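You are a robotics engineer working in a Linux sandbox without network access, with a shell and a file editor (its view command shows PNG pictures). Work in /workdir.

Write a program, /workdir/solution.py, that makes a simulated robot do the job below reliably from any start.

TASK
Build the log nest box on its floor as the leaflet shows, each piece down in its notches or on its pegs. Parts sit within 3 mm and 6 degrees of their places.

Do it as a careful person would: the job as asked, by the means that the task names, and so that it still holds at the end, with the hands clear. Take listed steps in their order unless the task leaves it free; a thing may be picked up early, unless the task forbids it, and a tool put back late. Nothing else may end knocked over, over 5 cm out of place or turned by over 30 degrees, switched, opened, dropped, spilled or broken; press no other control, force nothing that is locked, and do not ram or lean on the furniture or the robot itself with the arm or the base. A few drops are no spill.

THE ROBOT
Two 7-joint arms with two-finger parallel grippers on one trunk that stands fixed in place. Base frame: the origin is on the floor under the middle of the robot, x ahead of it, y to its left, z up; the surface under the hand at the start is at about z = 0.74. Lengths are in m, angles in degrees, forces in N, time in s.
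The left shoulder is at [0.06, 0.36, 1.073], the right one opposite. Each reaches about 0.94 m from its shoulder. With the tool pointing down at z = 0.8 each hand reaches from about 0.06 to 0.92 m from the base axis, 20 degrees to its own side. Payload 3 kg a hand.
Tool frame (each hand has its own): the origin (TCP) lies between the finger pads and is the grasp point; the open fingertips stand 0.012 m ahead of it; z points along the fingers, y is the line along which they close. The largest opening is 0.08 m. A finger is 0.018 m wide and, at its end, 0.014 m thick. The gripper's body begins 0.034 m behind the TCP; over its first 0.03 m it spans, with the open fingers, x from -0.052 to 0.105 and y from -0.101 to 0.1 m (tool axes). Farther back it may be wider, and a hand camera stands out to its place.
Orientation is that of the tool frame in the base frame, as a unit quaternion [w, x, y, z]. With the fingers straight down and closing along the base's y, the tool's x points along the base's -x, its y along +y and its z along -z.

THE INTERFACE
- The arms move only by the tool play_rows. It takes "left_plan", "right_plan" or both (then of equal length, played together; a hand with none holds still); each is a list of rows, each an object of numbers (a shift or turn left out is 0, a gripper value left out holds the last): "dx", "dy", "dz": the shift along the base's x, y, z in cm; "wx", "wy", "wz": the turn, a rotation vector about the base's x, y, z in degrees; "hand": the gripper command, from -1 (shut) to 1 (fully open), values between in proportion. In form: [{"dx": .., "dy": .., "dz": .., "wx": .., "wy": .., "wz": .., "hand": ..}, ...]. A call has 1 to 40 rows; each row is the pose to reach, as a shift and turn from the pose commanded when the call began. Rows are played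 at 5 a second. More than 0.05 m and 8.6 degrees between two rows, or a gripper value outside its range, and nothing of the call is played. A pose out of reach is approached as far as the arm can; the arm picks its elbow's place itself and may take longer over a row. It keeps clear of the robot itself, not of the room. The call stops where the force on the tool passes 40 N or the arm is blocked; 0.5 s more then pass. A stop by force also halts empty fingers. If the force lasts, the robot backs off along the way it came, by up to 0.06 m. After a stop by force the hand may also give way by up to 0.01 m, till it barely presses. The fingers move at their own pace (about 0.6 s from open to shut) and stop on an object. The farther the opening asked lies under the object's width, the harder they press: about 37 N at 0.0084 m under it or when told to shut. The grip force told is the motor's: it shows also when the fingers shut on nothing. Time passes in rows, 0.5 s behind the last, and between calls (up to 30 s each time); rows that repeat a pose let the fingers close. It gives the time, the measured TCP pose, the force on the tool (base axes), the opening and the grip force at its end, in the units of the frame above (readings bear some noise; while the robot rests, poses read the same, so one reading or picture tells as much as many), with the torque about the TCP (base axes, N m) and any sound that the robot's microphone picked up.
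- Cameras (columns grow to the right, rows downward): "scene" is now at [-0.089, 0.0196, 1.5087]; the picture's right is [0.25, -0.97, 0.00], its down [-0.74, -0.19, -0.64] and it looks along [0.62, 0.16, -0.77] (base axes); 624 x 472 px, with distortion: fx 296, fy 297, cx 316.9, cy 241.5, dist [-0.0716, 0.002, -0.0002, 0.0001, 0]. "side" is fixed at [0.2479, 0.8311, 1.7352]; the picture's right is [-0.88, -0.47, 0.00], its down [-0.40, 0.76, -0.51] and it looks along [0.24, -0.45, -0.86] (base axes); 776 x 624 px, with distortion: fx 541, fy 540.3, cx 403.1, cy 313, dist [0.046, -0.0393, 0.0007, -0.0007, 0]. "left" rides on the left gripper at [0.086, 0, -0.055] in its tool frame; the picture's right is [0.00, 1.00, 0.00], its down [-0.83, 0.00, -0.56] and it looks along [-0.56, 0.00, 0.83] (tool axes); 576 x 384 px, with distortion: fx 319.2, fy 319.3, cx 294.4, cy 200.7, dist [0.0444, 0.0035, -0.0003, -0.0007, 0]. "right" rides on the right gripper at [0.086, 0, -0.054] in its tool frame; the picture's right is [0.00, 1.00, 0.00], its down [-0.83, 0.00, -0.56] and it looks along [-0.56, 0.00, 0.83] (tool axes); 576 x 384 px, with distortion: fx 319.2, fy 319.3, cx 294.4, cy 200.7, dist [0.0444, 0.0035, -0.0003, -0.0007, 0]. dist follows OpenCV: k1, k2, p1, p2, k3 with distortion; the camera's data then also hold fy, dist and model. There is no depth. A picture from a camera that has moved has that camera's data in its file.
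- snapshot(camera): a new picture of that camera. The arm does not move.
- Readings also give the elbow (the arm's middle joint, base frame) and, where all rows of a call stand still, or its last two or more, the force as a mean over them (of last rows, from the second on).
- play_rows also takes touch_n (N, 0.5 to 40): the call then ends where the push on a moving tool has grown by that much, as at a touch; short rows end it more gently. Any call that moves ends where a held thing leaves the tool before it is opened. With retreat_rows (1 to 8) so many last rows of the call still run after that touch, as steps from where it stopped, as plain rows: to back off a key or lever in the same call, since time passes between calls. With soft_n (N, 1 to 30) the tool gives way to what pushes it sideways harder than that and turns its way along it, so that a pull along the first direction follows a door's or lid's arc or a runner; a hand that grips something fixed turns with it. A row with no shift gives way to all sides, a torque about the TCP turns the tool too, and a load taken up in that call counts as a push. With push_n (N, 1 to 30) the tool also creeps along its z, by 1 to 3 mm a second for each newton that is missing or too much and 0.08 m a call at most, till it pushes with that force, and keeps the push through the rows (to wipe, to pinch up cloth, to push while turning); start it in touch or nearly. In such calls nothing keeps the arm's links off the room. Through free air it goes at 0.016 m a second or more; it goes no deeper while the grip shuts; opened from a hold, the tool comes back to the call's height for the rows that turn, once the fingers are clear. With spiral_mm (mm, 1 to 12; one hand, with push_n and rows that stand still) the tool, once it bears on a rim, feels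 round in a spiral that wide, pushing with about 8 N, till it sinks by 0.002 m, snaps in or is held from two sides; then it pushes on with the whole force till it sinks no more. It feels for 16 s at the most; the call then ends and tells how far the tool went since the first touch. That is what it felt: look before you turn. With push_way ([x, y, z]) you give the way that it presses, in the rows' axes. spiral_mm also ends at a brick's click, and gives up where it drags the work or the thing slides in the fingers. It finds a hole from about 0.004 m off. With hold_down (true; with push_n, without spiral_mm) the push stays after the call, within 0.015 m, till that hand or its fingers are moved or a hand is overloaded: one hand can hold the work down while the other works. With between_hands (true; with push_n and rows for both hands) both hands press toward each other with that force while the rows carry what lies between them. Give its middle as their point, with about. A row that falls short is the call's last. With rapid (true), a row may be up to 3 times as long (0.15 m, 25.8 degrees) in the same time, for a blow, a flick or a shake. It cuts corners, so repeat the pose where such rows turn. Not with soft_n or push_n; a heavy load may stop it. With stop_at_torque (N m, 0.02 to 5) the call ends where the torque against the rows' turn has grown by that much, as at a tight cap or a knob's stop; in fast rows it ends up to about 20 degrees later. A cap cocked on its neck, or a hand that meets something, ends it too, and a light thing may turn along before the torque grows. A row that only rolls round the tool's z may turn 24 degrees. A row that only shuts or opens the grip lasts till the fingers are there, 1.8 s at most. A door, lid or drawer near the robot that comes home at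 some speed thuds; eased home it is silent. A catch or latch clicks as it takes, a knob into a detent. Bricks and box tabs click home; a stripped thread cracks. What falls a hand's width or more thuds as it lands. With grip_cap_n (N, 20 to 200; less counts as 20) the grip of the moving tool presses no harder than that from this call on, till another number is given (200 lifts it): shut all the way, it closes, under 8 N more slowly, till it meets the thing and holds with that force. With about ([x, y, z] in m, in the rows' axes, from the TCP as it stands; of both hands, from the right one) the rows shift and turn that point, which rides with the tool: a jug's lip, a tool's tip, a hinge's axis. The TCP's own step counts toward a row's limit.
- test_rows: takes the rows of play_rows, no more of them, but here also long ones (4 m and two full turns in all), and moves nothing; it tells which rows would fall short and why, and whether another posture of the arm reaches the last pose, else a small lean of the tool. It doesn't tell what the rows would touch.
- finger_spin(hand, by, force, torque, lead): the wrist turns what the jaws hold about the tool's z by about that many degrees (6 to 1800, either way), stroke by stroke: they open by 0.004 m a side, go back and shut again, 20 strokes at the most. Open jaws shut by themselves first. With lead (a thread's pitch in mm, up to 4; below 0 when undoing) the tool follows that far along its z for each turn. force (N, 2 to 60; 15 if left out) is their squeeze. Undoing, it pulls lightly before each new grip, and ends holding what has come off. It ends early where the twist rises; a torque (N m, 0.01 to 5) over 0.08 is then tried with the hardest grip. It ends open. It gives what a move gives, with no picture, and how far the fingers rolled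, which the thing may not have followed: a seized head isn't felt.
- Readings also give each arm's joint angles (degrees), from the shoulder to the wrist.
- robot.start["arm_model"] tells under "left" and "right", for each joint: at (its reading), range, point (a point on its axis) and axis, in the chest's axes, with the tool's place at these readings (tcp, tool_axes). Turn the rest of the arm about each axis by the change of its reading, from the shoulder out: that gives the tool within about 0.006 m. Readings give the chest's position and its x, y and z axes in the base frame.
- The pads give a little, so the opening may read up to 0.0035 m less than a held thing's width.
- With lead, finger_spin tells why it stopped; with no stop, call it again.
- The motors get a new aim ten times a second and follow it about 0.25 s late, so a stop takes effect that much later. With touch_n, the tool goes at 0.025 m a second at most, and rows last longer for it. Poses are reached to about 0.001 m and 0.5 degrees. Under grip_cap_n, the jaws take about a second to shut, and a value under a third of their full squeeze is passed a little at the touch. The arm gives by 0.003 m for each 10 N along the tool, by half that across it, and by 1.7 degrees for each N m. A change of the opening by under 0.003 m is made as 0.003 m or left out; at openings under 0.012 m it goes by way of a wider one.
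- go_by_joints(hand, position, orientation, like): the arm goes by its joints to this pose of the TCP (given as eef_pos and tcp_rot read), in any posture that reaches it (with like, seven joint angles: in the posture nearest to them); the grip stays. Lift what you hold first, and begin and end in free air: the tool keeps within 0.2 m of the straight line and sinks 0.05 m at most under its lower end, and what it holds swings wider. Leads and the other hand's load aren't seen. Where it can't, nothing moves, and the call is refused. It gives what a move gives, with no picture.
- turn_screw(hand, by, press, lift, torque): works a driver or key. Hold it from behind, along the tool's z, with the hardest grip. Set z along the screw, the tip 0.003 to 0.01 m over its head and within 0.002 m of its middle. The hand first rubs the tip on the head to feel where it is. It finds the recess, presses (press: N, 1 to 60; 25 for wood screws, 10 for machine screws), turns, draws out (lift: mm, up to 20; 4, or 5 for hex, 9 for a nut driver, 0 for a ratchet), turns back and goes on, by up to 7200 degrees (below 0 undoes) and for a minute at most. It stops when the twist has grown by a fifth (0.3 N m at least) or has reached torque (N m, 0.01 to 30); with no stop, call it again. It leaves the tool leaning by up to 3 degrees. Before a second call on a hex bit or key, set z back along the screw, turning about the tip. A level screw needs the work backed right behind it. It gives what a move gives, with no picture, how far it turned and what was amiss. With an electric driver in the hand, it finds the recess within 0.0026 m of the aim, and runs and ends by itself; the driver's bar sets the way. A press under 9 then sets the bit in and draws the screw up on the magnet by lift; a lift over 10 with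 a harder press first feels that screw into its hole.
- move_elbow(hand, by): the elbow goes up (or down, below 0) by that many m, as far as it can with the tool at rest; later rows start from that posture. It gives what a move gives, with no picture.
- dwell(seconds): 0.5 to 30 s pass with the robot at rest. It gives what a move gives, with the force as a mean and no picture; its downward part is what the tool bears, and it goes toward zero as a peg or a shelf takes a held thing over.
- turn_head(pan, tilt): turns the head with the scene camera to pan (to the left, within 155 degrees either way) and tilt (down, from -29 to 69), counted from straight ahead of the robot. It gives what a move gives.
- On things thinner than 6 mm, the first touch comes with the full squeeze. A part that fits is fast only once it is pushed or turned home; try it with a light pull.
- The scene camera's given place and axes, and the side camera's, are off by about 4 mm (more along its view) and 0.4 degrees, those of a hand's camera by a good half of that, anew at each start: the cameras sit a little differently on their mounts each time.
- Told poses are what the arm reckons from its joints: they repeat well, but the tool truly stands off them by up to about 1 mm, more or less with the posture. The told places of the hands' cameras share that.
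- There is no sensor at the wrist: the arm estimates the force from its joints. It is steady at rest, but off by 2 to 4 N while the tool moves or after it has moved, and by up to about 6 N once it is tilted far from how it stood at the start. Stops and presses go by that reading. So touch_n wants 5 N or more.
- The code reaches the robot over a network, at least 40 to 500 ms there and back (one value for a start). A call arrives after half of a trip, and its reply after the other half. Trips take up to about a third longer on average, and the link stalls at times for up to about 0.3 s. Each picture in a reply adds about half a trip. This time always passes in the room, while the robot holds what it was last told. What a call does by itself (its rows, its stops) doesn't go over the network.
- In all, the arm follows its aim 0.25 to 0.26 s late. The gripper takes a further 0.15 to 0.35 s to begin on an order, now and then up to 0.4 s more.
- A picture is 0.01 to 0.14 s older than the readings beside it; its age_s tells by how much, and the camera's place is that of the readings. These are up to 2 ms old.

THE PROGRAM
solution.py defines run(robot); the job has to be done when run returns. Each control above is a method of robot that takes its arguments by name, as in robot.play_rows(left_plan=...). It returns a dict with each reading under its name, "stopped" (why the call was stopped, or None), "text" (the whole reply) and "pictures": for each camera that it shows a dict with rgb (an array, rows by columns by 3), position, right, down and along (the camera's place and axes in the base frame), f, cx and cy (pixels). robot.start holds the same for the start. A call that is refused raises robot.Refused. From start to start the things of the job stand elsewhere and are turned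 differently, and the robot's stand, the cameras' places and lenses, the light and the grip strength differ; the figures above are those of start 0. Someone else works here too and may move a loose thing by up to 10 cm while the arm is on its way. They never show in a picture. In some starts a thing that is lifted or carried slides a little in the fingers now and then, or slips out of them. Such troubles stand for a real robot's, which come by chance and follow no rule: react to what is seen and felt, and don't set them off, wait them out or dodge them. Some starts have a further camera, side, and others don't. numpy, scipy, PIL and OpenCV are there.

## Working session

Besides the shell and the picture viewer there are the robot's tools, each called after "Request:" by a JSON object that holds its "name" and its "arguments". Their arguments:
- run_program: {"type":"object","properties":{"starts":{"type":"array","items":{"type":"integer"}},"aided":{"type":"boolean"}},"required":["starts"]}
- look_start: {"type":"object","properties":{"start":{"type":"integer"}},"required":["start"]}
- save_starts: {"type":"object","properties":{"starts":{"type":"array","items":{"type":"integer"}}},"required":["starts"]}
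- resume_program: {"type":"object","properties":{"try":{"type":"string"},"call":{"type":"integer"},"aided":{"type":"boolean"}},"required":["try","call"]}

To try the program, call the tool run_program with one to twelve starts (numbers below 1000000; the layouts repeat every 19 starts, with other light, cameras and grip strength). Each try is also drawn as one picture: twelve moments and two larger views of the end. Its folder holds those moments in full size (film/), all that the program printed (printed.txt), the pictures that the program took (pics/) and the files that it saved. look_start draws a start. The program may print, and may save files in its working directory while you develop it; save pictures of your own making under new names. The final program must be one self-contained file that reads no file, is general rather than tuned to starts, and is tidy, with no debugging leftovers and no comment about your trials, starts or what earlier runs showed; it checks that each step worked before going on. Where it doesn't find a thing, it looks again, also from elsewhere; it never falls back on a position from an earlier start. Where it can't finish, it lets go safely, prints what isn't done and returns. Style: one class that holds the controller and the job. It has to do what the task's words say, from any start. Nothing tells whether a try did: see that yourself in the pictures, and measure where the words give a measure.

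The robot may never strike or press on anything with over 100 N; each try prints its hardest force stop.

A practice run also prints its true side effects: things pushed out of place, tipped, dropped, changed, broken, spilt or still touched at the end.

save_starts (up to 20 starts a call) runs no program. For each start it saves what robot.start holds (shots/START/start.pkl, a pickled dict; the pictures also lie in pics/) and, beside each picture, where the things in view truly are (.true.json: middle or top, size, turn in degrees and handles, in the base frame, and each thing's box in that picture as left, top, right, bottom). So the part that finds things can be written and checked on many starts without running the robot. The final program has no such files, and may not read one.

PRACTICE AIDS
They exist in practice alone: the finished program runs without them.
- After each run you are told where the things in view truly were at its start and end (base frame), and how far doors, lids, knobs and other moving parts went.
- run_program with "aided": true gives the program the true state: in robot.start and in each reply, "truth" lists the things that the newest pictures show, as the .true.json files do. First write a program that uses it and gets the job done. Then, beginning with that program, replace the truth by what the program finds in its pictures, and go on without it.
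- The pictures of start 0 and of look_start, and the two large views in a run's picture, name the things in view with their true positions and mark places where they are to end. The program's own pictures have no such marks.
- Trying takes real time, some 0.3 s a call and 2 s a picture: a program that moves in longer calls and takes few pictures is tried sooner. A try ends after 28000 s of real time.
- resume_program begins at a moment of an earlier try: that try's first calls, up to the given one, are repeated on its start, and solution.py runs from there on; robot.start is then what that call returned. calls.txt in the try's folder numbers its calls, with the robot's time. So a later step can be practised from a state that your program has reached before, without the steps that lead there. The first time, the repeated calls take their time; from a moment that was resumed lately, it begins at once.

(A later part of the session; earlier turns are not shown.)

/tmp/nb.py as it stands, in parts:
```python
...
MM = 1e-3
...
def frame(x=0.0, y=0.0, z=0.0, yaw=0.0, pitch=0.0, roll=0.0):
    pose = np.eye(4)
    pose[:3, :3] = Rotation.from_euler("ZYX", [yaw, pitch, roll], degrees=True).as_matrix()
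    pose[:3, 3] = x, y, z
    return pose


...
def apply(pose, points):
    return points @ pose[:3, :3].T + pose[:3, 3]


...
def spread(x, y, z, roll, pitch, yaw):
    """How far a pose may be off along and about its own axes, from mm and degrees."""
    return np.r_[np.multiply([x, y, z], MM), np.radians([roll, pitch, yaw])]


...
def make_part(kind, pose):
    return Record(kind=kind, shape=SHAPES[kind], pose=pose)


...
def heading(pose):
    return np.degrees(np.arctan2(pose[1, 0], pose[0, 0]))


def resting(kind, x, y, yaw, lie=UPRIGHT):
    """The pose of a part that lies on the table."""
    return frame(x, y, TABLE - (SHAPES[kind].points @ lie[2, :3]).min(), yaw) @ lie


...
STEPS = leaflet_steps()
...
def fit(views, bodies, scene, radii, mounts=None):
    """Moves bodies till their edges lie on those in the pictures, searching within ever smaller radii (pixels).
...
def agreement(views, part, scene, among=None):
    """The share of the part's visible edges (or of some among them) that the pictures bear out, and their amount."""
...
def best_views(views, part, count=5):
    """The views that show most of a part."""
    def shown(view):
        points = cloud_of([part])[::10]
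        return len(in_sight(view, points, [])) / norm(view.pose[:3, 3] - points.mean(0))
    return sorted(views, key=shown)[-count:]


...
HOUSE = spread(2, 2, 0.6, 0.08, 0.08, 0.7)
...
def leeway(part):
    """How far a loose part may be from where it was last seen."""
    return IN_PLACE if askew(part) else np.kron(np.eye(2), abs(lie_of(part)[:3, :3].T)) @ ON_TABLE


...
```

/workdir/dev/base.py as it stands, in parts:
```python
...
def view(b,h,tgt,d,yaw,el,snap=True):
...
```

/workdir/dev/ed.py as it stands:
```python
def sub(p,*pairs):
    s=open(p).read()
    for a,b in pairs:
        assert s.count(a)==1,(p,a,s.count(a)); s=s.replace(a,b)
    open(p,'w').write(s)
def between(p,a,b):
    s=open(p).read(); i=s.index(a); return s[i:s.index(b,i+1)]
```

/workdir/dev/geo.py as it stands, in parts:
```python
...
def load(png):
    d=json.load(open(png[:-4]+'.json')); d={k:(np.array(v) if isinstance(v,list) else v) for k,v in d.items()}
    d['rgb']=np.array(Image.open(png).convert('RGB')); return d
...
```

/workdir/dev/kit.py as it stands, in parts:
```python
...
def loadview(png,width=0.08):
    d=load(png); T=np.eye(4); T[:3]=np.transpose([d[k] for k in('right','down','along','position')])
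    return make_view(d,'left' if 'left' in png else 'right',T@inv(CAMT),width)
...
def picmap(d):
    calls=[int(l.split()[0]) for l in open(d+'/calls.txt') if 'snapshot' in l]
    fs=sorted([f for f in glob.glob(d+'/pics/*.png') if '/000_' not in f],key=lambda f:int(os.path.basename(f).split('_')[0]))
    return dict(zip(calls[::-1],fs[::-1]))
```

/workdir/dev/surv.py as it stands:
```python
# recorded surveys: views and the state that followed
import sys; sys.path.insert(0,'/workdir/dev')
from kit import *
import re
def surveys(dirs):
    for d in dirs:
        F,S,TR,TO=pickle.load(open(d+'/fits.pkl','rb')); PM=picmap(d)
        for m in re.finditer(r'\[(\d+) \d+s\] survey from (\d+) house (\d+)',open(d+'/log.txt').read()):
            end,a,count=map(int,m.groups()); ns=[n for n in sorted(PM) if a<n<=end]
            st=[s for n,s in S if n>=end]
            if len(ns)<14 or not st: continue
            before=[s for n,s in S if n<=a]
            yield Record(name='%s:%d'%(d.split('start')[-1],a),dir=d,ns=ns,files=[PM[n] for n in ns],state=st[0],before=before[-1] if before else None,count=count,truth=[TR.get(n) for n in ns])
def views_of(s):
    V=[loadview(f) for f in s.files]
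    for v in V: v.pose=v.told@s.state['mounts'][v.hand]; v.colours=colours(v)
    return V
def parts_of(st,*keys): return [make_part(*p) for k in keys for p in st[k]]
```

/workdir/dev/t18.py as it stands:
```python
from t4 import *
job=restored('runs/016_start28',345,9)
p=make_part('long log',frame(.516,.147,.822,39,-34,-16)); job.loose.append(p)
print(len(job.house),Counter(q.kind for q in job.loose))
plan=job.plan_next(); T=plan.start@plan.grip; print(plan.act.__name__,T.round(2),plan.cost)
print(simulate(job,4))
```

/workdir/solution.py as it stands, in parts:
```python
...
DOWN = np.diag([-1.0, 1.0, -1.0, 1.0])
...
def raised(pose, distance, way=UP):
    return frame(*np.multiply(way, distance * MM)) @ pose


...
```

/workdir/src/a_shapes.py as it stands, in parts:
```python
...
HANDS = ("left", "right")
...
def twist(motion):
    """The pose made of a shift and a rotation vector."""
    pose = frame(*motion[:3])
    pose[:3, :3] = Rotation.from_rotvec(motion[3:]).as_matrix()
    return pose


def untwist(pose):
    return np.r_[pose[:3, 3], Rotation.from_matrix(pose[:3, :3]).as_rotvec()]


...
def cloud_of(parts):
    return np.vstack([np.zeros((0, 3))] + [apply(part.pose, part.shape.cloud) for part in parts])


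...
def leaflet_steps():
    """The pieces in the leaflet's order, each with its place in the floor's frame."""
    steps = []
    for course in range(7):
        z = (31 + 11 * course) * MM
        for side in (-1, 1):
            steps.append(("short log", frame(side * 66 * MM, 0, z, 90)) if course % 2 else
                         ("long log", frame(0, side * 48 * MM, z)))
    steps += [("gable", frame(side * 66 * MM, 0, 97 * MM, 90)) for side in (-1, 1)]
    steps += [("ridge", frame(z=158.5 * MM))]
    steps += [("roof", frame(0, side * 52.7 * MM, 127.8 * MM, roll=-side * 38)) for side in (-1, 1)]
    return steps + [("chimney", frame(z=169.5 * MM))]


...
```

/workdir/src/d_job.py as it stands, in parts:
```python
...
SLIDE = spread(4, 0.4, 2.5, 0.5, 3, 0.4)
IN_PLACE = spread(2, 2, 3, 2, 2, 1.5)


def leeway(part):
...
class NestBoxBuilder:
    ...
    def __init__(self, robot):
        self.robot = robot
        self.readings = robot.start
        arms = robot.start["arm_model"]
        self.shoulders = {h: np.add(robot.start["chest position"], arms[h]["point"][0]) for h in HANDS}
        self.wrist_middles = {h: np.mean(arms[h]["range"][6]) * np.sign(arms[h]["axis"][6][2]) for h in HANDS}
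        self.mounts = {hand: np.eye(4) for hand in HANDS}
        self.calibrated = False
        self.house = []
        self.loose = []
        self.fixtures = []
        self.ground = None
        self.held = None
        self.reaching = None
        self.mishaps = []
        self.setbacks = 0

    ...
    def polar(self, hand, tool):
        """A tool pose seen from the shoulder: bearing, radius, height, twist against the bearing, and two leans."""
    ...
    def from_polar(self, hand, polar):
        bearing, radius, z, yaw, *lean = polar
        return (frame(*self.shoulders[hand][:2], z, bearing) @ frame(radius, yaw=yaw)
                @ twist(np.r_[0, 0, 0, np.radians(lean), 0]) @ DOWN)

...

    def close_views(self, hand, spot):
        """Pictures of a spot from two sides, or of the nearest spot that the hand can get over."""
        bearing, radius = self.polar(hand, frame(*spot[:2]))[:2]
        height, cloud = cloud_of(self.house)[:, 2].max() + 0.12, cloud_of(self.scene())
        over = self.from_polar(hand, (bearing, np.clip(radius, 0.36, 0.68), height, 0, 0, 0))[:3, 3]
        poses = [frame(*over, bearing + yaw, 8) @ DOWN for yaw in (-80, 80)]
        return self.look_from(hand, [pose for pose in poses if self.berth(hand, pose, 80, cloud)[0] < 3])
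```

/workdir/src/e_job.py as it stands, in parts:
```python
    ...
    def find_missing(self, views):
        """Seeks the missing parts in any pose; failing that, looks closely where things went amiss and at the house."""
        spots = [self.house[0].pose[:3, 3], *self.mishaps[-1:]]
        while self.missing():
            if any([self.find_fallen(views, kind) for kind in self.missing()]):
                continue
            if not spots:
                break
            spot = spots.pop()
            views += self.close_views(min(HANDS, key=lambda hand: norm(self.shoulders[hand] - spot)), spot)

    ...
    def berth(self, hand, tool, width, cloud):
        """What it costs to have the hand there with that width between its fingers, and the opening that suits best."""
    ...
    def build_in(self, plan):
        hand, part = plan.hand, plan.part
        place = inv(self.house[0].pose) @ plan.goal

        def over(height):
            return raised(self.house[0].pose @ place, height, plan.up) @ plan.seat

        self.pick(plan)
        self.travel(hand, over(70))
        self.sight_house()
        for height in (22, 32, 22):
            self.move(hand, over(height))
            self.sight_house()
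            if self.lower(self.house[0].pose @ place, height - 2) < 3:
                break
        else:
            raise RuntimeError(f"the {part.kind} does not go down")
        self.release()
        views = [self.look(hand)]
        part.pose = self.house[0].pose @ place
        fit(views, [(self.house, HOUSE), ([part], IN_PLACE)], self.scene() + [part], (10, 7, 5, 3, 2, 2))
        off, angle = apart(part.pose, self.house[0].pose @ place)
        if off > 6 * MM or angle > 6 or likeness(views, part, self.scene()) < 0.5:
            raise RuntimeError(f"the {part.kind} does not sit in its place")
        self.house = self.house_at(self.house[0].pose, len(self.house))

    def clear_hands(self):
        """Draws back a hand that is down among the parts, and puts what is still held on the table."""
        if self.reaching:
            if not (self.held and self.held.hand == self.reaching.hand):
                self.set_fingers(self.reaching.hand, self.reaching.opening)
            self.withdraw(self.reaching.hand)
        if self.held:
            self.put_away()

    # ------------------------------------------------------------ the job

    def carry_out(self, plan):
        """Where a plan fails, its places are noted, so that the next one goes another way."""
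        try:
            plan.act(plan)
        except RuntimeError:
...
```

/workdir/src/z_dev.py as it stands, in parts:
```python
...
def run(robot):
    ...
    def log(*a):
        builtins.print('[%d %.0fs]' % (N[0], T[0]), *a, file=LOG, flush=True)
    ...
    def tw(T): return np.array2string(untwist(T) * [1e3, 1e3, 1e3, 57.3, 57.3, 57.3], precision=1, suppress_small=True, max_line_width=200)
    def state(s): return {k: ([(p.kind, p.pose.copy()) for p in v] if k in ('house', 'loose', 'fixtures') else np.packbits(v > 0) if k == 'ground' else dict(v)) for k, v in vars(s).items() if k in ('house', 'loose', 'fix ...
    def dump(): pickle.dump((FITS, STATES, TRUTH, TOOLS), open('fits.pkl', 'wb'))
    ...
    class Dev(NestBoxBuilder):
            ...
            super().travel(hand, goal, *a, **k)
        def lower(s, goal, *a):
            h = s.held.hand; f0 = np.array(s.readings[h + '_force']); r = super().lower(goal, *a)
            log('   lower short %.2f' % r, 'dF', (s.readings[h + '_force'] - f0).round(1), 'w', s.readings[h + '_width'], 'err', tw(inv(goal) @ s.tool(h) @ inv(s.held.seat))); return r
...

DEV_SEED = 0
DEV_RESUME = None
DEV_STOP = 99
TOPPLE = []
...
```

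```bash
cd /workdir; cat > dev/drift.py <<'EOF'
# true drift of each course against the floor (mm, floor frame), from a truth list
from kit import *
def drift(th,yaw=None):
    fl=[t for t in th if 'floor' in t['name']][0]; F=frame(*fl['centre'][:2],.74,fl['yaw'] if yaw is None else yaw); out={}
    for t in th:
        p=apply(inv(F),np.array(t['centre']))*1e3
        if abs(p[:2]).max()>72 or 'floor' in t['name']: continue
        k=int(round((p[2]-31)/11.1)) if 'log' in t['name'] else 7
        nom=np.array([0,48*np.sign(p[1])]) if k%2==0 else np.array([66*np.sign(p[0]),0])
        out.setdefault(k,[]).append(p[:2]-nom)
    return {k:np.mean(v,0) for k,v in sorted(out.items())},F
if __name__=='__main__':
  for d in sys.argv[1:]:
    F,S,TR,TO=pickle.load(open(d+'/fits.pkl','rb'))
    c=[th for n,th in sorted(TR.items()) if any('floor' in t['name'] for t in th)]
    if not c: continue
    th=max(c[::-1],key=lambda th:len(drift(th)[0])); D,Fl=drift(th); R=Fl[:2,:2]
    print(d[5:],'yaw %4d'%heading(Fl),' '.join('%d(%.1f %.1f)'%(k,*(R@v)) for k,v in D.items()))
EOF
python dev/drift.py runs/010_* runs/011_* runs/014_* runs/015_* runs/016_* runs/019_* 2>&1 | tail -24
```

```text
010_start1 yaw   -4 0(0.5 -0.0) 1(1.0 -0.5) 2(1.0 -0.0) 3(1.0 -0.0) 4(1.5 -0.0) 5(1.2 -0.4) 7(1.8 -0.6)
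010_start2 yaw   -6 0(-0.0 0.0) 1(0.5 0.0) 2(0.0 -0.3) 3(1.0 0.0) 6(1.0 0.3)
010_start3 yaw  175 0(0.5 0.0) 1(1.0 0.0) 2(1.0 0.0) 3(1.0 0.5) 4(1.5 0.5) 5(1.5 1.0) 6(2.0 0.5) 7(2.3 0.8)
010_start4 yaw -173 0(-0.0 0.0) 1(0.5 0.0) 2(-0.0 -0.5) 3(0.5 -0.5) 4(-0.0 -0.5) 5(0.5 -0.5) 6(0.5 -0.5) 7(0.5 -0.0)
010_start5 yaw  169 0(1.0 -0.0) 1(1.0 -0.5) 2(1.0 -0.0) 3(1.0 -0.0) 4(2.0 -0.0) 5(2.0 0.0) 6(2.0 -0.0) 7(1.8 -0.6)
010_start6 yaw -175 0(0.5 -0.5) 1(1.0 -0.5) 2(1.0 -0.5) 3(1.7 -1.2) 5(1.3 -0.8)
010_start7 yaw   91 0(-0.0 -0.0) 1(0.5 -0.5) 2(-0.0 -1.0) 3(-0.0 -1.0) 4(-0.0 -1.0) 5(-0.0 -1.0) 6(-0.0 -1.5) 7(0.2 -1.0)
010_start8 yaw -174 0(0.0 0.5) 1(0.5 1.0) 2(1.0 1.0) 3(1.0 1.0) 5(-49.6 12.1)
Traceback (most recent call last):
  File "/workdir/dev/drift.py", line 14, in <module>
    F,S,TR,TO=pickle.load(open(d+'/fits.pkl','rb'))
                          ~~~~^^^^^^^^^^^^^^^^^^^^
FileNotFoundError: [Errno 2] No such file or directory: 'runs/011_start11/fits.pkl'
```

```bash
cd /workdir; python dev/drift.py runs/014_* runs/015_* runs/016_* runs/019_* 2>&1 | tail -24; cat > dev/t21.py <<'EOF'
# per-picture measurement of the top's offset against the floor
from kit import *
from drift import drift
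import re
PITCH=11.1
def steps():
    out=[]
    for i,(k,p) in enumerate(STEPS):
        p=p.copy(); c=min(i//2,7); p[2,3]+=(0.1+(PITCH-11)*c)*MM; out.append((k,p))
    return out
ST=steps()
def house_at(pose,n): f=resting('floor',*pose[:2,3],heading(pose)); return [make_part('floor',f)]+[make_part(k,f@p) for k,p in ST[:n]]
FLAT=spread(1,1,.01,.001,.001,.5)
def pictures(d):
    F,S,TR,TO=pickle.load(open(d+'/fits.pkl','rb')); PM=picmap(d); last={f[0]:f for f in F}
    for n,f in sorted(last.items()):
        n,h,pose,w,scene,before=f
        if scene[0][0]!='floor' or norm(before[0][:3,3]-scene[0][1][:3,3])>.01: continue
        fl=scene[0][1]; cnt=0
        for (k,p),(k2,pl) in zip(scene[1:],STEPS):
            if k==k2 and norm((fl@pl-p)[:3,3])<1e-4: cnt+=1
            else: break
        after=len(before)==2; v=loadview(PM[n],w*1e-3); v.pose=pose
        rest=[make_part(*p) for p in scene[1+cnt:len(scene)-after]]
        yield Record(n=n,view=v,floor=fl,count=cnt+after,rest=rest,after=after,truth=TR.get(n),high=(pose[2,3]-.74)*1e3)
if __name__=='__main__':
  for d in sys.argv[1:]:
    print(d)
    for s in pictures(d):
        if s.count not in (7,8,11,12,13,14): continue
        H=house_at(s.floor,s.count); V=[s.view]; sc=H+s.rest
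        fit(V,[(H,HOUSE)],sc,(3,2,2)); F0=H[0].pose.copy(); top=H[-4:]; T0=top[0].pose.copy()
        fit(V,[(H[:1],FLAT),(top,FLAT)],sc,(3,2,2,2))
        Ft=top[0].pose@inv(T0)@F0; e=(Ft-H[0].pose)[:2,3]*1e3
        print('  ',s.n,s.count,'A' if s.after else 'b','h%d'%s.high,'cam',s.view.pose[:2,2].round(1),'D',e.round(1),'yaw %.1f'%(heading(inv(H[0].pose)@Ft)),'floor agr %.2f %d'%agreement(V,H[0],sc))
EOF
python dev/t21.py runs/020_start44 runs/020_start46
```

```text
014_start26 yaw   91 0(-0.0 0.0) 1(0.5 0.0) 2(1.0 -0.0) 3(1.0 0.0) 4(1.0 -0.5) 5(1.0 -1.0) 6(1.0 -1.0) 7(1.2 -1.0)
014_start30 yaw   92 0(0.0 -0.5) 1(0.5 -1.0) 2(1.0 -1.5) 3(1.0 -1.0) 4(1.0 -1.5) 5(1.0 -1.0) 6(1.5 -1.0) 7(2.3 -1.0)
014_start32 yaw  -89 0(0.0 0.0) 1(0.5 0.0) 2(1.0 -0.5) 3(1.0 -1.0) 4(1.0 -1.0) 5(1.0 -1.0) 6(1.0 -0.5) 7(1.0 0.0)
014_start33 yaw   77 0(0.0 0.5) 1(0.5 0.5) 2(1.0 0.5) 3(1.0 0.5) 4(0.0 1.0) 5(0.0 1.5) 6(1.0 1.0) 7(0.2 1.7)
015_start28 yaw -169 0(-0.0 -0.0) 1(-0.0 -0.5) 2(-0.0 -0.5) 3(-0.2 -0.4)
015_start29 yaw  177 0(0.0 -0.5) 1(0.0 -0.5) 2(0.5 -1.0) 3(0.0 -1.0) 4(0.5 -1.0) 5(0.5 -1.0) 6(1.0 -1.0) 7(0.1 -1.5)
015_start37 yaw  168 0(0.5 -0.0) 1(0.5 -0.5) 2(1.0 -1.0) 3(1.5 -0.5) 4(1.5 -1.0) 5(1.5 -1.0) 6(2.0 -1.0) 7(2.4 -1.3)
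015_start51 yaw  -89 0(-0.0 0.5) 1(0.5 0.0) 2(0.0 -0.5) 3(0.0 0.0) 4(0.0 0.0) 5(0.0 0.0) 6(-0.0 0.5) 7(-1.0 0.0)
016_start28 yaw -169 0(-0.0 -0.0) 1(-0.5 -0.5) 2(-1.0 -0.0) 3(-1.0 0.5) 4(-0.5 0.5) 5(-16.3 0.5) 6(-0.2 0.1)
016_start31 yaw -179 0(0.0 -0.0) 1(0.0 -0.0) 2(0.5 -0.0) 3(1.0 1.0) 4(1.0 1.0) 5(1.0 1.2)
016_start34 yaw  162 
016_start35 yaw  174 0(0.0 -0.0) 1(-0.0 0.0) 2(-0.5 -0.0) 3(-0.6 0.9) 5(-0.4 0.1)
019_start28 yaw -169 0(-0.0 -0.0) 1(-0.5 -0.5) 2(-1.0 -0.0) 3(-1.0 -0.0) 4(-1.0 -0.0) 5(-1.5 -0.0) 6(-1.2 0.1) 8(-1.8 0.9)
runs/020_start44
   150 7 A h212 cam [ 0.1 -0.6] D [ 0.3 -0.6] yaw 0.3 floor agr 0.72 166
   158 7 b h193 cam [ 0.  -0.6] D [ 1.2 -0.4] yaw 0.1 floor agr 0.58 138
   160 7 b h146 cam [ 0.1 -0.6] D [ 1.6 -0.5] yaw 0.2 floor agr 0.69 100
   164 8 A h213 cam [ 0.1 -0.6] D [ 1.3 -0.5] yaw 0.0 floor agr 0.76 125
   172 8 b h204 cam [0.6 0. ] D [ 1.  -0.5] yaw 0.1 floor agr 0.78 121
   174 8 b h156 cam [0.6 0.1] D [ 1.  -1.3] yaw 0.2 floor agr 0.75 96
   207 11 A h239 cam [-0.   0.6] D [ 1.  -0.7] yaw 0.0 floor agr 0.86 126
   215 11 b h184 cam [-0.1  0.8] D [1.7 0.1] yaw 0.1 floor agr 0.78 35
   217 11 b h137 cam [-0.1  0.8] D [ 0.9 -1. ] yaw 0.1 floor agr 0.53 42
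   221 12 A h199 cam [-0.1  0.8] D [ 1.8 -0.6] yaw 0.0 floor agr 0.86 106
   230 12 b h226 cam [0.6 0. ] D [ 1.7 -1. ] yaw 0.2 floor agr 0.79 73
   232 12 b h178 cam [0.6 0.1] D [-0.1 -1.4] yaw 0.1 floor agr 0.65 95
   236 13 A h247 cam [0.6 0. ] D [ 1.7 -1. ] yaw 0.1 floor agr 0.85 122
   244 13 b h226 cam [0.6 0. ] D [0.2 0.1] yaw 0.1 floor agr 0.44 71
   246 13 b h179 cam [0.6 0.1] D [-0.  -0.2] yaw -0.0 floor agr 0.66 101
   250 14 A h246 cam [0.6 0.1] D [ 0.3 -0.4] yaw -0.2 floor agr 0.57 128
   259 14 b h276 cam [-0.   0.6] D [1.  0.2] yaw 0.0 floor agr 0.89 72
   261 14 b h230 cam [-0.   0.6] D [1.1 0.5] yaw -0.1 floor agr 0.69 77
runs/020_start46
   139 7 A h214 cam [ 0.1 -0.6] D [ 0.1 -0.2] yaw 0.0 floor agr 0.59 150
   147 7 b h195 cam [ 0.1 -0.6] D [ 1.4 -0.1] yaw 0.0 floor agr 0.61 147
   149 7 b h146 cam [ 0.1 -0.6] D [ 1.5 -0.2] yaw 0.1 floor agr 0.63 97
   153 8 A h216 cam [ 0.1 -0.6] D [ 1.2 -0.2] yaw 0.0 floor agr 0.77 152
   161 8 b h206 cam [0.6 0.1] D [ 0.9 -1.1] yaw 0.1 floor agr 0.72 109
   163 8 b h158 cam [0.6 0.1] D [ 0.8 -1.2] yaw 0.2 floor agr 0.71 96
   233 11 A h237 cam [ 0.1 -0.6] D [0.4 0.2] yaw -0.2 floor agr 0.74 120
   241 11 b h198 cam [ 0.1 -0.7] D [ 1.5 -0.1] yaw -0.1 floor agr 0.70 74
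   243 11 b h146 cam [ 0.1 -0.8] D [ 1.7 -0.1] yaw 0.2 floor agr 0.77 72
   247 12 A h210 cam [ 0.1 -0.8] D [0.9 0.1] yaw -0.5 floor agr 0.72 131
   294 12 b h228 cam [0.6 0.1] D [ 0.8 -0.7] yaw -0.4 floor agr 0.75 108
   296 12 b h179 cam [0.6 0.1] D [ 0.6 -0.4] yaw -0.2 floor agr 0.69 110
   300 13 A h247 cam [0.6 0.1] D [ 0.6 -0.3] yaw 0.3 floor agr 0.71 124
   362 13 b h227 cam [0.6 0.1] D [0.1 0.1] yaw -0.0 floor agr 0.86 236
   364 13 b h180 cam [0.6 0.1] D [0.3 0. ] yaw -0.1 floor agr 0.80 251
   368 14 A h247 cam [0.6 0.1] D [0.2 0.5] yaw -0.1 floor agr 0.85 272
   376 14 b h275 cam [ 0.1 -0.6] D [0.1 0.5] yaw 0.3 floor agr 0.70 69
   378 14 b h227 cam [ 0.  -0.6] D [0.1 0. ] yaw 0.4 floor agr 0.65 81
```

```bash
cd /workdir; cat > dev/t22.py <<'EOF'
from drift import *
for d in sys.argv[1:]:
    F,S,TR,TO=pickle.load(open(d+'/fits.pkl','rb')); print(d); hist={}; fl=None
    for n,th in sorted(TR.items()):
        f=[t for t in th if 'floor' in t['name']]
        if f: fl=f[0]
        if fl is None: continue
        Fm=frame(*fl['centre'][:2],.74,fl['yaw'])
        for t in th:
            p=apply(inv(Fm),np.array(t['centre']))*1e3
            if abs(p[:2]).max()>72: continue
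            if 'floor' in t['name']: key='floor'
            else:
                k=(p[2]-31)/11.1 if 'log' in t['name'] else 7+(p[2]-128.7)/11.1
                if abs(k-round(k))>.12 or k>7.2 or (round(k)%2==0)!=('long' in t['name']): continue
                k=round(k); key=(k,int(np.sign(p[1-k%2])))
            v=tuple(np.round(np.array(t['centre'][:2])*1e3).astype(int).tolist())
            h=hist.setdefault(key,[])
            if not h or h[-1][1]!=v: h.append((n,v))
    print('  '+'; '.join('%s@%d'%(k,h[0][0])+''.join(' %d:(%d,%d)'%(n,v[0]-h[0][1][0],v[1]-h[0][1][1]) for n,v in h[1:]) for k,h in hist.items()))
EOF
python dev/t22.py runs/014_start30 runs/015_start37 runs/010_start3 runs/010_start5 runs/014_start26 runs/014_start33 | cut -c1-900
```

```text
runs/014_start30
  floor@3; (0, -1)@53; (0, 1)@67; (3, -1)@77 140:(1,-1) 169:(1,-2) 185:(1,-1); (1, -1)@81 111:(1,0); (3, 1)@93 155:(1,0) 169:(1,-1) 185:(1,0); (1, 1)@97 275:(1,0) 305:(0,0); (2, -1)@111 155:(0,-1); (2, 1)@125; (5, -1)@136 200:(0,-1) 229:(0,0) 244:(2,0) 305:(1,0); (5, 1)@151 214:(1,1) 244:(2,0) 275:(2,1) 305:(1,1); (4, -1)@169 185:(-1,0); (6, 1)@181 244:(1,0) 290:(1,1) 305:(1,0) 333:(1,1); (4, 1)@185; (7, -1)@196; (7, 1)@210 275:(1,1); (6, -1)@229 244:(1,0) 305:(0,0)
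runs/015_start37
  floor@3; (2, -1)@49 201:(-1,0) 215:(0,0); (0, -1)@53; (2, 1)@140 215:(0,-1) 229:(0,-2); (0, 1)@144 173:(-1,0) 215:(0,0); (3, -1)@154 229:(1,0); (1, -1)@158 201:(0,-1); (3, 1)@169; (1, 1)@173 201:(0,-1); (4, 1)@211 275:(2,0) 337:(1,0) 352:(2,0); (5, -1)@225; (5, 1)@240 379:(0,-1) 574:(0,0); (6, -1)@255 352:(1,0) 500:(1,-1) 516:(1,0); (4, -1)@259; (6, 1)@271 500:(0,-1) 516:(0,0); (7, -1)@285 456:(1,-1); (7, 1)@333
runs/010_start3
  floor@3; (2, -1)@50 185:(1,0); (0, -1)@54; (2, 1)@101 212:(1,-2); (0, 1)@105 119:(-1,0) 171:(0,0); (7, -1)@113 340:(1,0) 355:(0,0) 370:(1,1) 384:(1,-1); (3, -1)@115 226:(1,1); (1, -1)@119 185:(0,1) 226:(1,1) 282:(0,1) 370:(1,1); (3, 1)@167 240:(1,0); (1, 1)@171; (4, -1)@181 254:(0,1) 268:(0,0) 297:(-1,0) 312:(0,1) 384:(0,0); (5, -1)@222 282:(0,1) 384:(0,0) 412:(0,1); (5, 1)@236 312:(1,1) 384:(1,0) 398:(1,1); (6, -1)@250 312:(1,0) 384:(2,-1); (6, 1)@264 326:(2,0) 384:(2,-1) 398:(2,0); (4, 1)@268 282:(0,1) 297:(-1,1) 312:(0,1); (7, 1)@293
runs/010_start5
  floor@3; (2, -1)@50 112:(0,-1); (0, -1)@54 83:(0,1); (2, 1)@64 126:(0,-1) 140:(1,-1) 184:(1,-2) 199:(1,-1); (0, 1)@68 140:(1,0) 155:(0,0) 170:(1,0); (3, -1)@79 140:(1,0) 170:(1,1); (1, -1)@83 140:(1,0); (3, 1)@93 155:(1,1) 170:(0,0) 184:(0,-1) 199:(0,0); (1, 1)@97; (4, 1)@122 184:(1,0) 199:(2,1); (5, -1)@136 199:(2,1) 255:(1,1) 270:(2,1); (5, 1)@151 213:(1,2) 255:(1,1); (6, -1)@166 228:(1,-2); (4, -1)@170 213:(1,0); (6, 1)@180 255:(-1,-1) 270:(0,-1); (7, 1)@284
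runs/014_start26
  floor@3 176:(0,-1); (2, -1)@49 111:(1,-1); (0, -1)@53; (2, 1)@65; (0, 1)@69 83:(0,1) 97:(0,0); (3, -1)@79 176:(1,-1) 204:(2,-1) 218:(2,0) 233:(1,0) 306:(2,0) 388:(1,0); (1, -1)@83 97:(0,-1); (3, 1)@93 204:(1,0); (1, 1)@97; (4, -1)@107 204:(1,-1); (5, 1)@186 247:(1,0); (6, 1)@214 306:(0,-1) 321:(0,0) 388:(0,-1); (4, 1)@218; (7, -1)@229; (5, -1)@233 262:(0,-1); (7, 1)@243 321:(0,-1) 388:(-1,-1) 404:(0,-1); (6, -1)@262
runs/014_start33
  floor@3; (2, -1)@50 170:(1,0); (0, -1)@54; (2, 1)@64 126:(0,-2) 155:(1,-1); (0, 1)@68; (3, -1)@79 212:(1,0); (1, -1)@83; (3, 1)@93 155:(2,0); (1, 1)@97 111:(0,-1) 155:(0,0); (4, -1)@107 170:(1,0) 300:(0,0); (5, -1)@137 212:(1,0) 300:(0,1); (5, 1)@151 212:(-1,-1) 226:(0,-1) 241:(-1,-1) 300:(-2,0); (4, 1)@184 198:(0,-1) 212:(1,0) 300:(0,0); (7, -1)@194; (7, 1)@208 270:(1,1) 300:(0,1) 315:(1,1); (6, -1)@226 255:(0,1) 300:(-1,1) 315:(0,1); (6, 1)@241 255:(0,1) 300:(-1,1) 315:(0,1)
```

```bash
cd /workdir; cat > dev/t23.py <<'EOF'
# lean of the house from the surveys' views, against the truth
from surv import *
from drift import drift
from t21 import house_at,FLAT
np.set_printoptions(precision=1,suppress=True,linewidth=200)
for s in surveys(sys.argv[1:]):
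    if s.count<10: continue
    T={}
    for th in s.truth:
        if th and any('floor' in t['name'] for t in th) and len(drift(th)[0])>=len(T): T,Fl=drift(th)
    if not T: continue
    V=views_of(s)[:14]; H=house_at(s.state['house'][0][1],min(s.count,17)); sc=H+parts_of(s.state,'loose','fixtures'); V=best_views(V,H[0],6)
    mounts=dict(s.state['mounts']); fit(V,[(H,HOUSE)]+[([p],leeway(p)) for p in sc[len(H):-1]],sc,(3,2,2),mounts); P0=[p.pose.copy() for p in H]
    groups=[H[:1]]+[H[i:i+2] for i in range(1,len(H),2)]
    fit(V,[(g,FLAT) for g in groups],sc,(3,2,2,2))
    e=[np.mean([(p.pose-P0[[id(q) for q in H].index(id(p))])[:2,3] for p in g],0)*1e3 for g in groups]
    print(s.name,s.count); print('   est ',*[v-e[0] for v in e[1:]]); print('   true',*[Fl[:2,:2]@v for v in T.values()],flush=True)
EOF
timeout 550 python dev/t23.py runs/014_start26 runs/014_start3* runs/015_start29 runs/015_start37 runs/015_start51 runs/019_start28 2>&1 | head -60
```

```text
26:329 16
   est  [ 0.  -0.2] [ 0.6 -0.6] [ 1.  -0.5] [ 1.1 -0.5] [ 0.5 -0.7] [ 1.1 -0.7] [ 0.7 -0.9] [ 0.5 -0.6]
   true [-0.  0.] [0.5 0. ] [ 1. -0.] [1.5 0. ] [ 1.  -0.5] [ 1. -1.] [ 1.  -0.5] [ 1.2 -1. ]
32:358 17
   est  [0.3 0. ] [ 0.5 -0.2] [ 0.4 -0.6] [ 1.2 -0.6] [ 0.8 -0.8] [ 1.  -0.6] [ 1.1 -0.7] [ 0.7 -0.7] [ 0.9 -0.4]
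   true [0. 0.] [0.5 0. ] [ 1.  -0.5] [ 1. -1.] [ 1. -1.] [ 1. -1.] [ 1.  -0.5] [1. 0.]
32:387 17
   est  [ 0.5 -0.1] [ 0.7 -0.7] [ 0.5 -0.7] [ 1.3 -0.6] [ 1.  -0.8] [ 1.1 -0.8] [ 1.2 -0.9] [ 0.9 -0.6] [ 1.1 -0.3]
   true [0. 0.] [0.5 0. ] [ 1.  -0.5] [ 1. -1.] [ 1. -1.] [ 1. -1.] [ 1.  -0.5] [1. 0.]
32:417 17
   est  [ 0.3 -0.3] [ 0.7 -0.8] [ 0.6 -0.6] [ 1.4 -0.6] [ 0.9 -0.9] [ 1.  -0.7] [ 1.2 -0.9] [ 0.9 -0.7] [ 1.1 -0.4]
   true [0. 0.] [0.5 0. ] [ 1.  -0.5] [ 1. -1.] [ 1. -1.] [ 1. -1.] [ 1.  -0.5] [1. 0.]
32:447 17
   est  [ 0.5 -0.1] [ 0.8 -0.2] [ 0.6 -0.6] [ 1.2 -0.7] [ 1.  -0.9] [ 0.9 -0.6] [ 1.3 -0.7] [ 0.9 -0.6] [ 1.2 -0.3]
   true [0. 0.] [0.5 0. ] [ 1.  -0.5] [ 1. -1.] [ 1. -1.] [ 1. -1.] [ 1.  -0.5] [1. 0.]
32:477 17
   est  [ 0.2 -0.1] [ 0.5 -0.6] [ 0.5 -0.8] [ 1.1 -0.7] [ 0.9 -1. ] [ 1.1 -0.6] [ 1.1 -0.9] [ 0.7 -0.7] [ 1.1 -0.4]
   true [0. 0.] [0.5 0. ] [ 1.  -0.5] [ 1. -1.] [ 1. -1.] [ 1. -1.] [ 1.  -0.5] [1. 0.]
32:508 17
   est  [ 0.4 -0.1] [ 0.7 -0.7] [ 0.5 -0.8] [ 1.3 -0.8] [ 0.9 -1.1] [ 1.  -0.8] [ 1.2 -0.9] [ 0.8 -0.8] [ 1.1 -0.4]
   true [0. 0.] [0.5 0. ] [ 1.  -0.5] [ 1. -1.] [ 1. -1.] [ 1. -1.] [ 1.  -0.5] [1. 0.]
32:538 17
   est  [ 0.3 -0.2] [ 0.9 -0.7] [ 0.6 -0.7] [ 1.4 -0.7] [ 0.9 -1. ] [ 1.  -0.7] [ 1.2 -0.8] [ 0.8 -0.7] [ 1.1 -0.4]
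   true [0. 0.] [0.5 0. ] [ 1.  -0.5] [ 1. -1.] [ 1. -1.] [ 1. -1.] [ 1.  -0.5] [1. 0.]
32:569 17
   est  [ 0.4 -0.1] [ 0.8 -0.7] [ 0.5 -0.7] [ 1.2 -0.7] [ 0.9 -1. ] [ 0.9 -0.8] [ 1.2 -1. ] [ 0.8 -0.8] [ 1.  -0.6]
   true [0. 0.] [0.5 0. ] [ 1.  -0.5] [ 1. -1.] [ 1. -1.] [ 1. -1.] [ 1.  -0.5] [1. 0.]
32:599 17
   est  [ 0.4 -0.1] [ 0.6 -0.6] [ 0.4 -0.6] [ 1.3 -0.8] [ 1.  -0.9] [ 1.  -0.5] [ 1.1 -0.7] [ 0.8 -0.7] [ 1.  -0.4]
   true [0. 0.] [0.5 0. ] [ 1.  -0.5] [ 1. -1.] [ 1. -1.] [ 1. -1.] [ 1.  -0.5] [1. 0.]
29:291 14
   est  [0.7 0. ] [ 0.3 -0.4] [ 0.7 -0.3] [0.1 0.2] [ 0.6 -0.2] [ 0.6 -0.6] [ 0.5 -0.4]
   true [ 0.  -0.5] [ 0.  -0.5] [ 0.5 -1. ] [ 0. -1.] [ 0.5 -1. ] [ 1. -1.] [ 0.5 -1. ]
29:345 15
   est  [0.9 0. ] [ 1.1 -0.7] [ 0.4 -0.4] [0.2 0.2] [ 0.5 -0.2] [ 0.3 -0.4] [ 0.5 -0.3] [ 0.5 -0.5]
   true [ 0.  -0.5] [ 0.  -0.5] [ 0.5 -1. ] [ 0. -1.] [ 0.5 -1. ] [ 1. -1.] [ 1. -1.] [ 1.1 -1.5]
29:382 15
   est  [0.7 0.1] [ 0.3 -0.2] [ 0.4 -0.3] [0.2 0.2] [ 0.2 -0.1] [ 0.4 -0.2] [ 0.5 -0.3] [ 0.4 -0.5]
   true [ 0.  -0.5] [ 0.  -0.5] [ 0.5 -1. ] [ 0. -1.] [ 0.5 -1. ] [ 1. -1.] [ 1. -1.] [ 1.1 -1.5]
29:475 17
   est  [1.2 0.2] [ 1.4 -0.9] [ 0.5 -0.4] [ 0.3 -0.1] [ 0.5 -0.1] [ 0.4 -0.1] [ 0.3 -0.2] [ 0.4 -0.6] [ 0.5 -0.3]
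   true [ 0.  -0.5] [ 0.  -0.5] [ 0.5 -1. ] [ 0. -1.] [ 0.5 -1. ] [ 0.5 -1. ] [ 0.5 -1. ] [ 1.1 -2.5]
37:389 14
   est  [ 0.7 -0.1] [ 0.1 -0.2] [ 0.7 -0.7] [ 0.8 -0.8] [ 0.8 -0.7] [ 0.9 -1.1] [ 0.7 -0.7]
   true [ 0.5 -0. ] [ 0.5 -0.5] [ 1. -1.] [ 1.5 -0.5] [ 1.5 -1. ] [ 1.5 -1.5] [ 2. -1.]
37:527 19
   est  [0.4 0.2] [-0.4 -0.3] [ 0.2 -0.7] [ 0.3 -0.4] [ 0.2 -0.7] [ 0.5 -0.8] [0.9 1.3] [ 0.7 -0.9] [ 0.4 -0.3]
   true [ 0.5 -0. ] [ 0.5 -0.5] [ 1. -1.] [ 1.5 -0.5] [ 1.5 -1. ] [ 1.5 -1.5] [ 2. -1.] [ 2.4 -1.3]
51:317 15
   est  [0.3 0.2] [ 0.6 -0.2] [-0.1 -0.2] [ 0.6 -0.4] [ 0.5 -0.2] [0.8 0.1] [1.  0.2] [0.4 0.1]
   true [-0.   0.5] [0.5 0. ] [ 0.  -0.5] [0.5 0. ] [1. 0.] [0.5 0. ] [1.  0.5]
51:519 19
   est  [0.7 0.3] [0.9 0.1] [ 0.5 -0.2] [-0.1 -0.2] [ 0.4 -0.2] [-0.4  0.1] [-0.4 -0.1] [0.1 0.1] [0.2 0.1]
   true [-0.   0.5] [0.5 0. ] [ 0.  -0.5] [0. 0.] [0. 0.] [0. 0.] [-0.   0.5] [-1.  0.]
```

```bash
cd /workdir; cat > dev/t24.py <<'EOF'
# free tracking error of lowering onto the table, base frame
from kit import *
import re
R=[]
for d in sys.argv[1:]:
    if not os.path.exists(d+'/fits.pkl'): continue
    F,S,TR,TO=pickle.load(open(d+'/fits.pkl','rb')); step=None
    for l in open(d+'/log.txt'):
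        m=re.match(r'\[(\d+) \d+s\] == step (\d+) (\w+) (\w+)',l)
        if m: step=m[3]; continue
        m=re.match(r'\[(\d+) \d+s\]    lower short (\S+) dF \[(.*?)\] w \S+ err \[(.*?)\]',l)
        if m and step!='build_in':
            n=int(m[1]); f=[f for f in F if f[0]==n-2]
            if not f: continue
            P=f[-1][4][-1][1]; e=P[:3,:3]@np.array(m[4].split(),float)[:3]; h,pos=TO[n][:2]; r=np.array(pos[:2])-[.06,.36 if h=='left' else -.36]; r/=norm(r)
            R.append(np.r_[e,e[:2]@r,np.cross(np.r_[r,0],e)[2],np.array(m[3].split(),float)])
R=np.array(R); print(len(R),R.mean(0).round(2),R.std(0).round(2))
EOF
python dev/t24.py runs/01[4-9]* runs/020*; cat dev/tl.py | head -20; python dev/tl.py runs/020_start44 60-66
```

```text
36 [ 0.3  -0.11  0.85  0.26 -0.13  0.28 -0.08  2.49] [0.39 0.43 1.04 0.4  0.44 0.88 0.89 1.66]
import pickle,sys,numpy as np
F,S,TR,TO=pickle.load(open(sys.argv[1]+'/fits.pkl','rb'))
for r in sys.argv[2:]:
    a,b=map(int,r.split('-'))
    for n in range(a,b+1):
        if n in TO: h,p,q,w,f,j=TO[n]; print(n,h[0],p,'w',w,'F',f,j)
60 l [0.5105, 0.2222, 0.8456] w 0.0209 F [-0.3, -1.6, -1.6] [21.9, 11.9, -4.6, 143.1, 1.7, 24.9, 20.7]
62 l [0.5091, 0.2223, 0.7982] w 0.0209 F [1.1, -0.5, -1.7] [21.3, 19.4, -3.6, 142.4, 3.2, 18.2, 20.2]
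64 l [0.509, 0.2221, 0.7771] w 0.0209 F [0.3, 0.5, 3.1] [20.7, 23.0, -2.9, 141.5, 3.8, 15.6, 19.6]
65 l [0.5089, 0.2222, 0.7772] w 0.038 F [1.3, -0.5, -1.1] [20.8, 22.9, -3.0, 141.5, 3.7, 15.6, 19.8]
66 l [0.5087, 0.2213, 0.8657] w 0.038 F [1.7, -2.0, -1.5] [22.1, 8.6, -4.7, 143.4, 1.1, 28.0, 21.8]
```

```bash
cd /workdir; cat > /tmp/e8.py <<'EOF'
import sys; sys.path.insert(0,'dev')
from ed import *
sub('src/a_shapes.py',
("z = (31 + 11 * course) * MM","z = (31.1 + 11.1 * course) * MM"),("0, 97 * MM, 90)","0, 97.8 * MM, 90)"),("158.5 * MM","159.4 * MM"),("127.8 * MM","128.7 * MM"),("169.5 * MM","170.4 * MM"))
sub('src/d_job.py',
(between('src/d_job.py','    def close_views(','        return self.look_from(hand, [pose for'),
'''    def nearer_hand(self, spot):
        return min(HANDS, key=lambda hand: norm(self.shoulders[hand] - spot))

    def close_views(self, hand, spot, back=0.0):
        """Pictures from two sides, and so far back, of a spot or of the nearest one that the hand can get over."""
        bearing, radius = self.polar(hand, frame(*spot[:2]))[:2]
        height, cloud = cloud_of(self.house)[:, 2].max() + 0.12 + back, cloud_of(self.scene())
        over = self.from_polar(hand, (bearing, np.clip(radius, 0.36, 0.68), height, 0, 0, 0))[:3, 3]
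        poses = [frame(*over, bearing + yaw) @ frame(-back, pitch=8) @ DOWN for yaw in (-80, 80)]
'''),
("IN_PLACE = spread(2, 2, 3, 2, 2, 1.5)\n","IN_PLACE = spread(2, 2, 3, 2, 2, 1.5)\nPLAY = spread(1, 1, 0.01, 0.001, 0.001, 0.5)\n"),
("        self.house = []\n","        self.house = []\n        self.aim = np.eye(4)\n"))
sub('src/e_job.py',
("self.close_views(min(HANDS, key=lambda hand: norm(self.shoulders[hand] - spot)), spot)","self.close_views(self.nearer_hand(spot), spot)"),
("            return raised(self.house[0].pose @ place, height, plan.up) @ plan.seat","            return raised(self.house[0].pose @ self.aim @ place, height, plan.up) @ plan.seat"),
("self.lower(self.house[0].pose @ place, height - 2)","self.lower(self.house[0].pose @ self.aim @ place, height - 2)"),
('''        self.house = self.house_at(self.house[0].pose, len(self.house))

''','''        self.house = self.house_at(self.house[0].pose, len(self.house))
        if len(self.house[1:]) in range(6, 17, 2):
            self.plumb()

    def plumb(self):
        """The play in the notches adds up: measures how far the top has strayed, and aims the next pieces against it."""
        floor, count, strays = self.house[0].pose, len(self.house[1:]), []
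        for view in self.close_views(self.nearer_hand(floor[:3, 3]), floor[:3, 3], back=0.08):
            house = self.house_at(floor, count)
            scene = house + self.loose + self.fixtures
            fit([view], [(house, HOUSE)], scene, (8, 5, 3, 2))
            fit([view], [(house[:3], PLAY), (house[-4:], PLAY)], scene, (3, 2, 2))
            strays.append(untwist(inv(house[0].pose) @ house[-1].pose @ inv(STEPS[count - 1][1])))
        if strays:
            self.aim = twist(np.clip(-1.5 * np.mean(strays, axis=0), -PLAY, PLAY))

'''))
sub('src/z_dev.py',
("        def lower(s, goal, *a):","""        def around(s):
            f = s.house[0].pose; h = s.nearer_hand(f[:3, 3]); b = s.polar(h, f)[0]; cloud = cloud_of(s.scene())
            poses = [frame(*f[:2, 3], cloud_of(s.house)[:, 2].max() + 0.2, b + yaw) @ frame(-0.08, pitch=8) @ DOWN for yaw in (125, 40, 0, -40, -125)]
            return s.look_from(h, [p for p in poses if s.berth(h, p, 80, cloud)[0] < 3])
        def look_from(s, hand, poses):
            V = super().look_from(hand, poses)
            for v in V: FITS.append((v.n, v.hand, v.pose, v.width, [(p.kind, p.pose.copy()) for p in s.scene()], 'view')) if QUIET[0] else 0
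            return V
        def plumb(s):
            QUIET[0] = 1
            try:
                super().plumb(); R = s.house[0].pose[:2, :2]
                log('PLUMB', len(s.house) - 1, 'aim base', (R @ s.aim[:2, 3] * 1e3).round(2), 'yaw %.2f' % heading(s.aim))
                if len(s.house) - 1 in DEV_AROUND: s.around()
            finally: QUIET[0] = 0
        def finish(s):
            QUIET[0] = 1
            if len(s.house) > 20 and DEV_AROUND: s.around()
            super().finish()
        def lower(s, goal, *a):"""),
("DEV_SEED = 0\n","DEV_SEED = 0\nDEV_AROUND = (10, 16)\n"))
EOF
python /tmp/e8.py; cat src/?_*.py > solution.py; python dev/t18.py | tail -1
```

```text
['FETCH(0.53,0.36) l long  c6.3 o38', 'l long  c6.1 o38', 'l long  c10.6 o38 r0p-12', 'r gable c6.1 o38']
```

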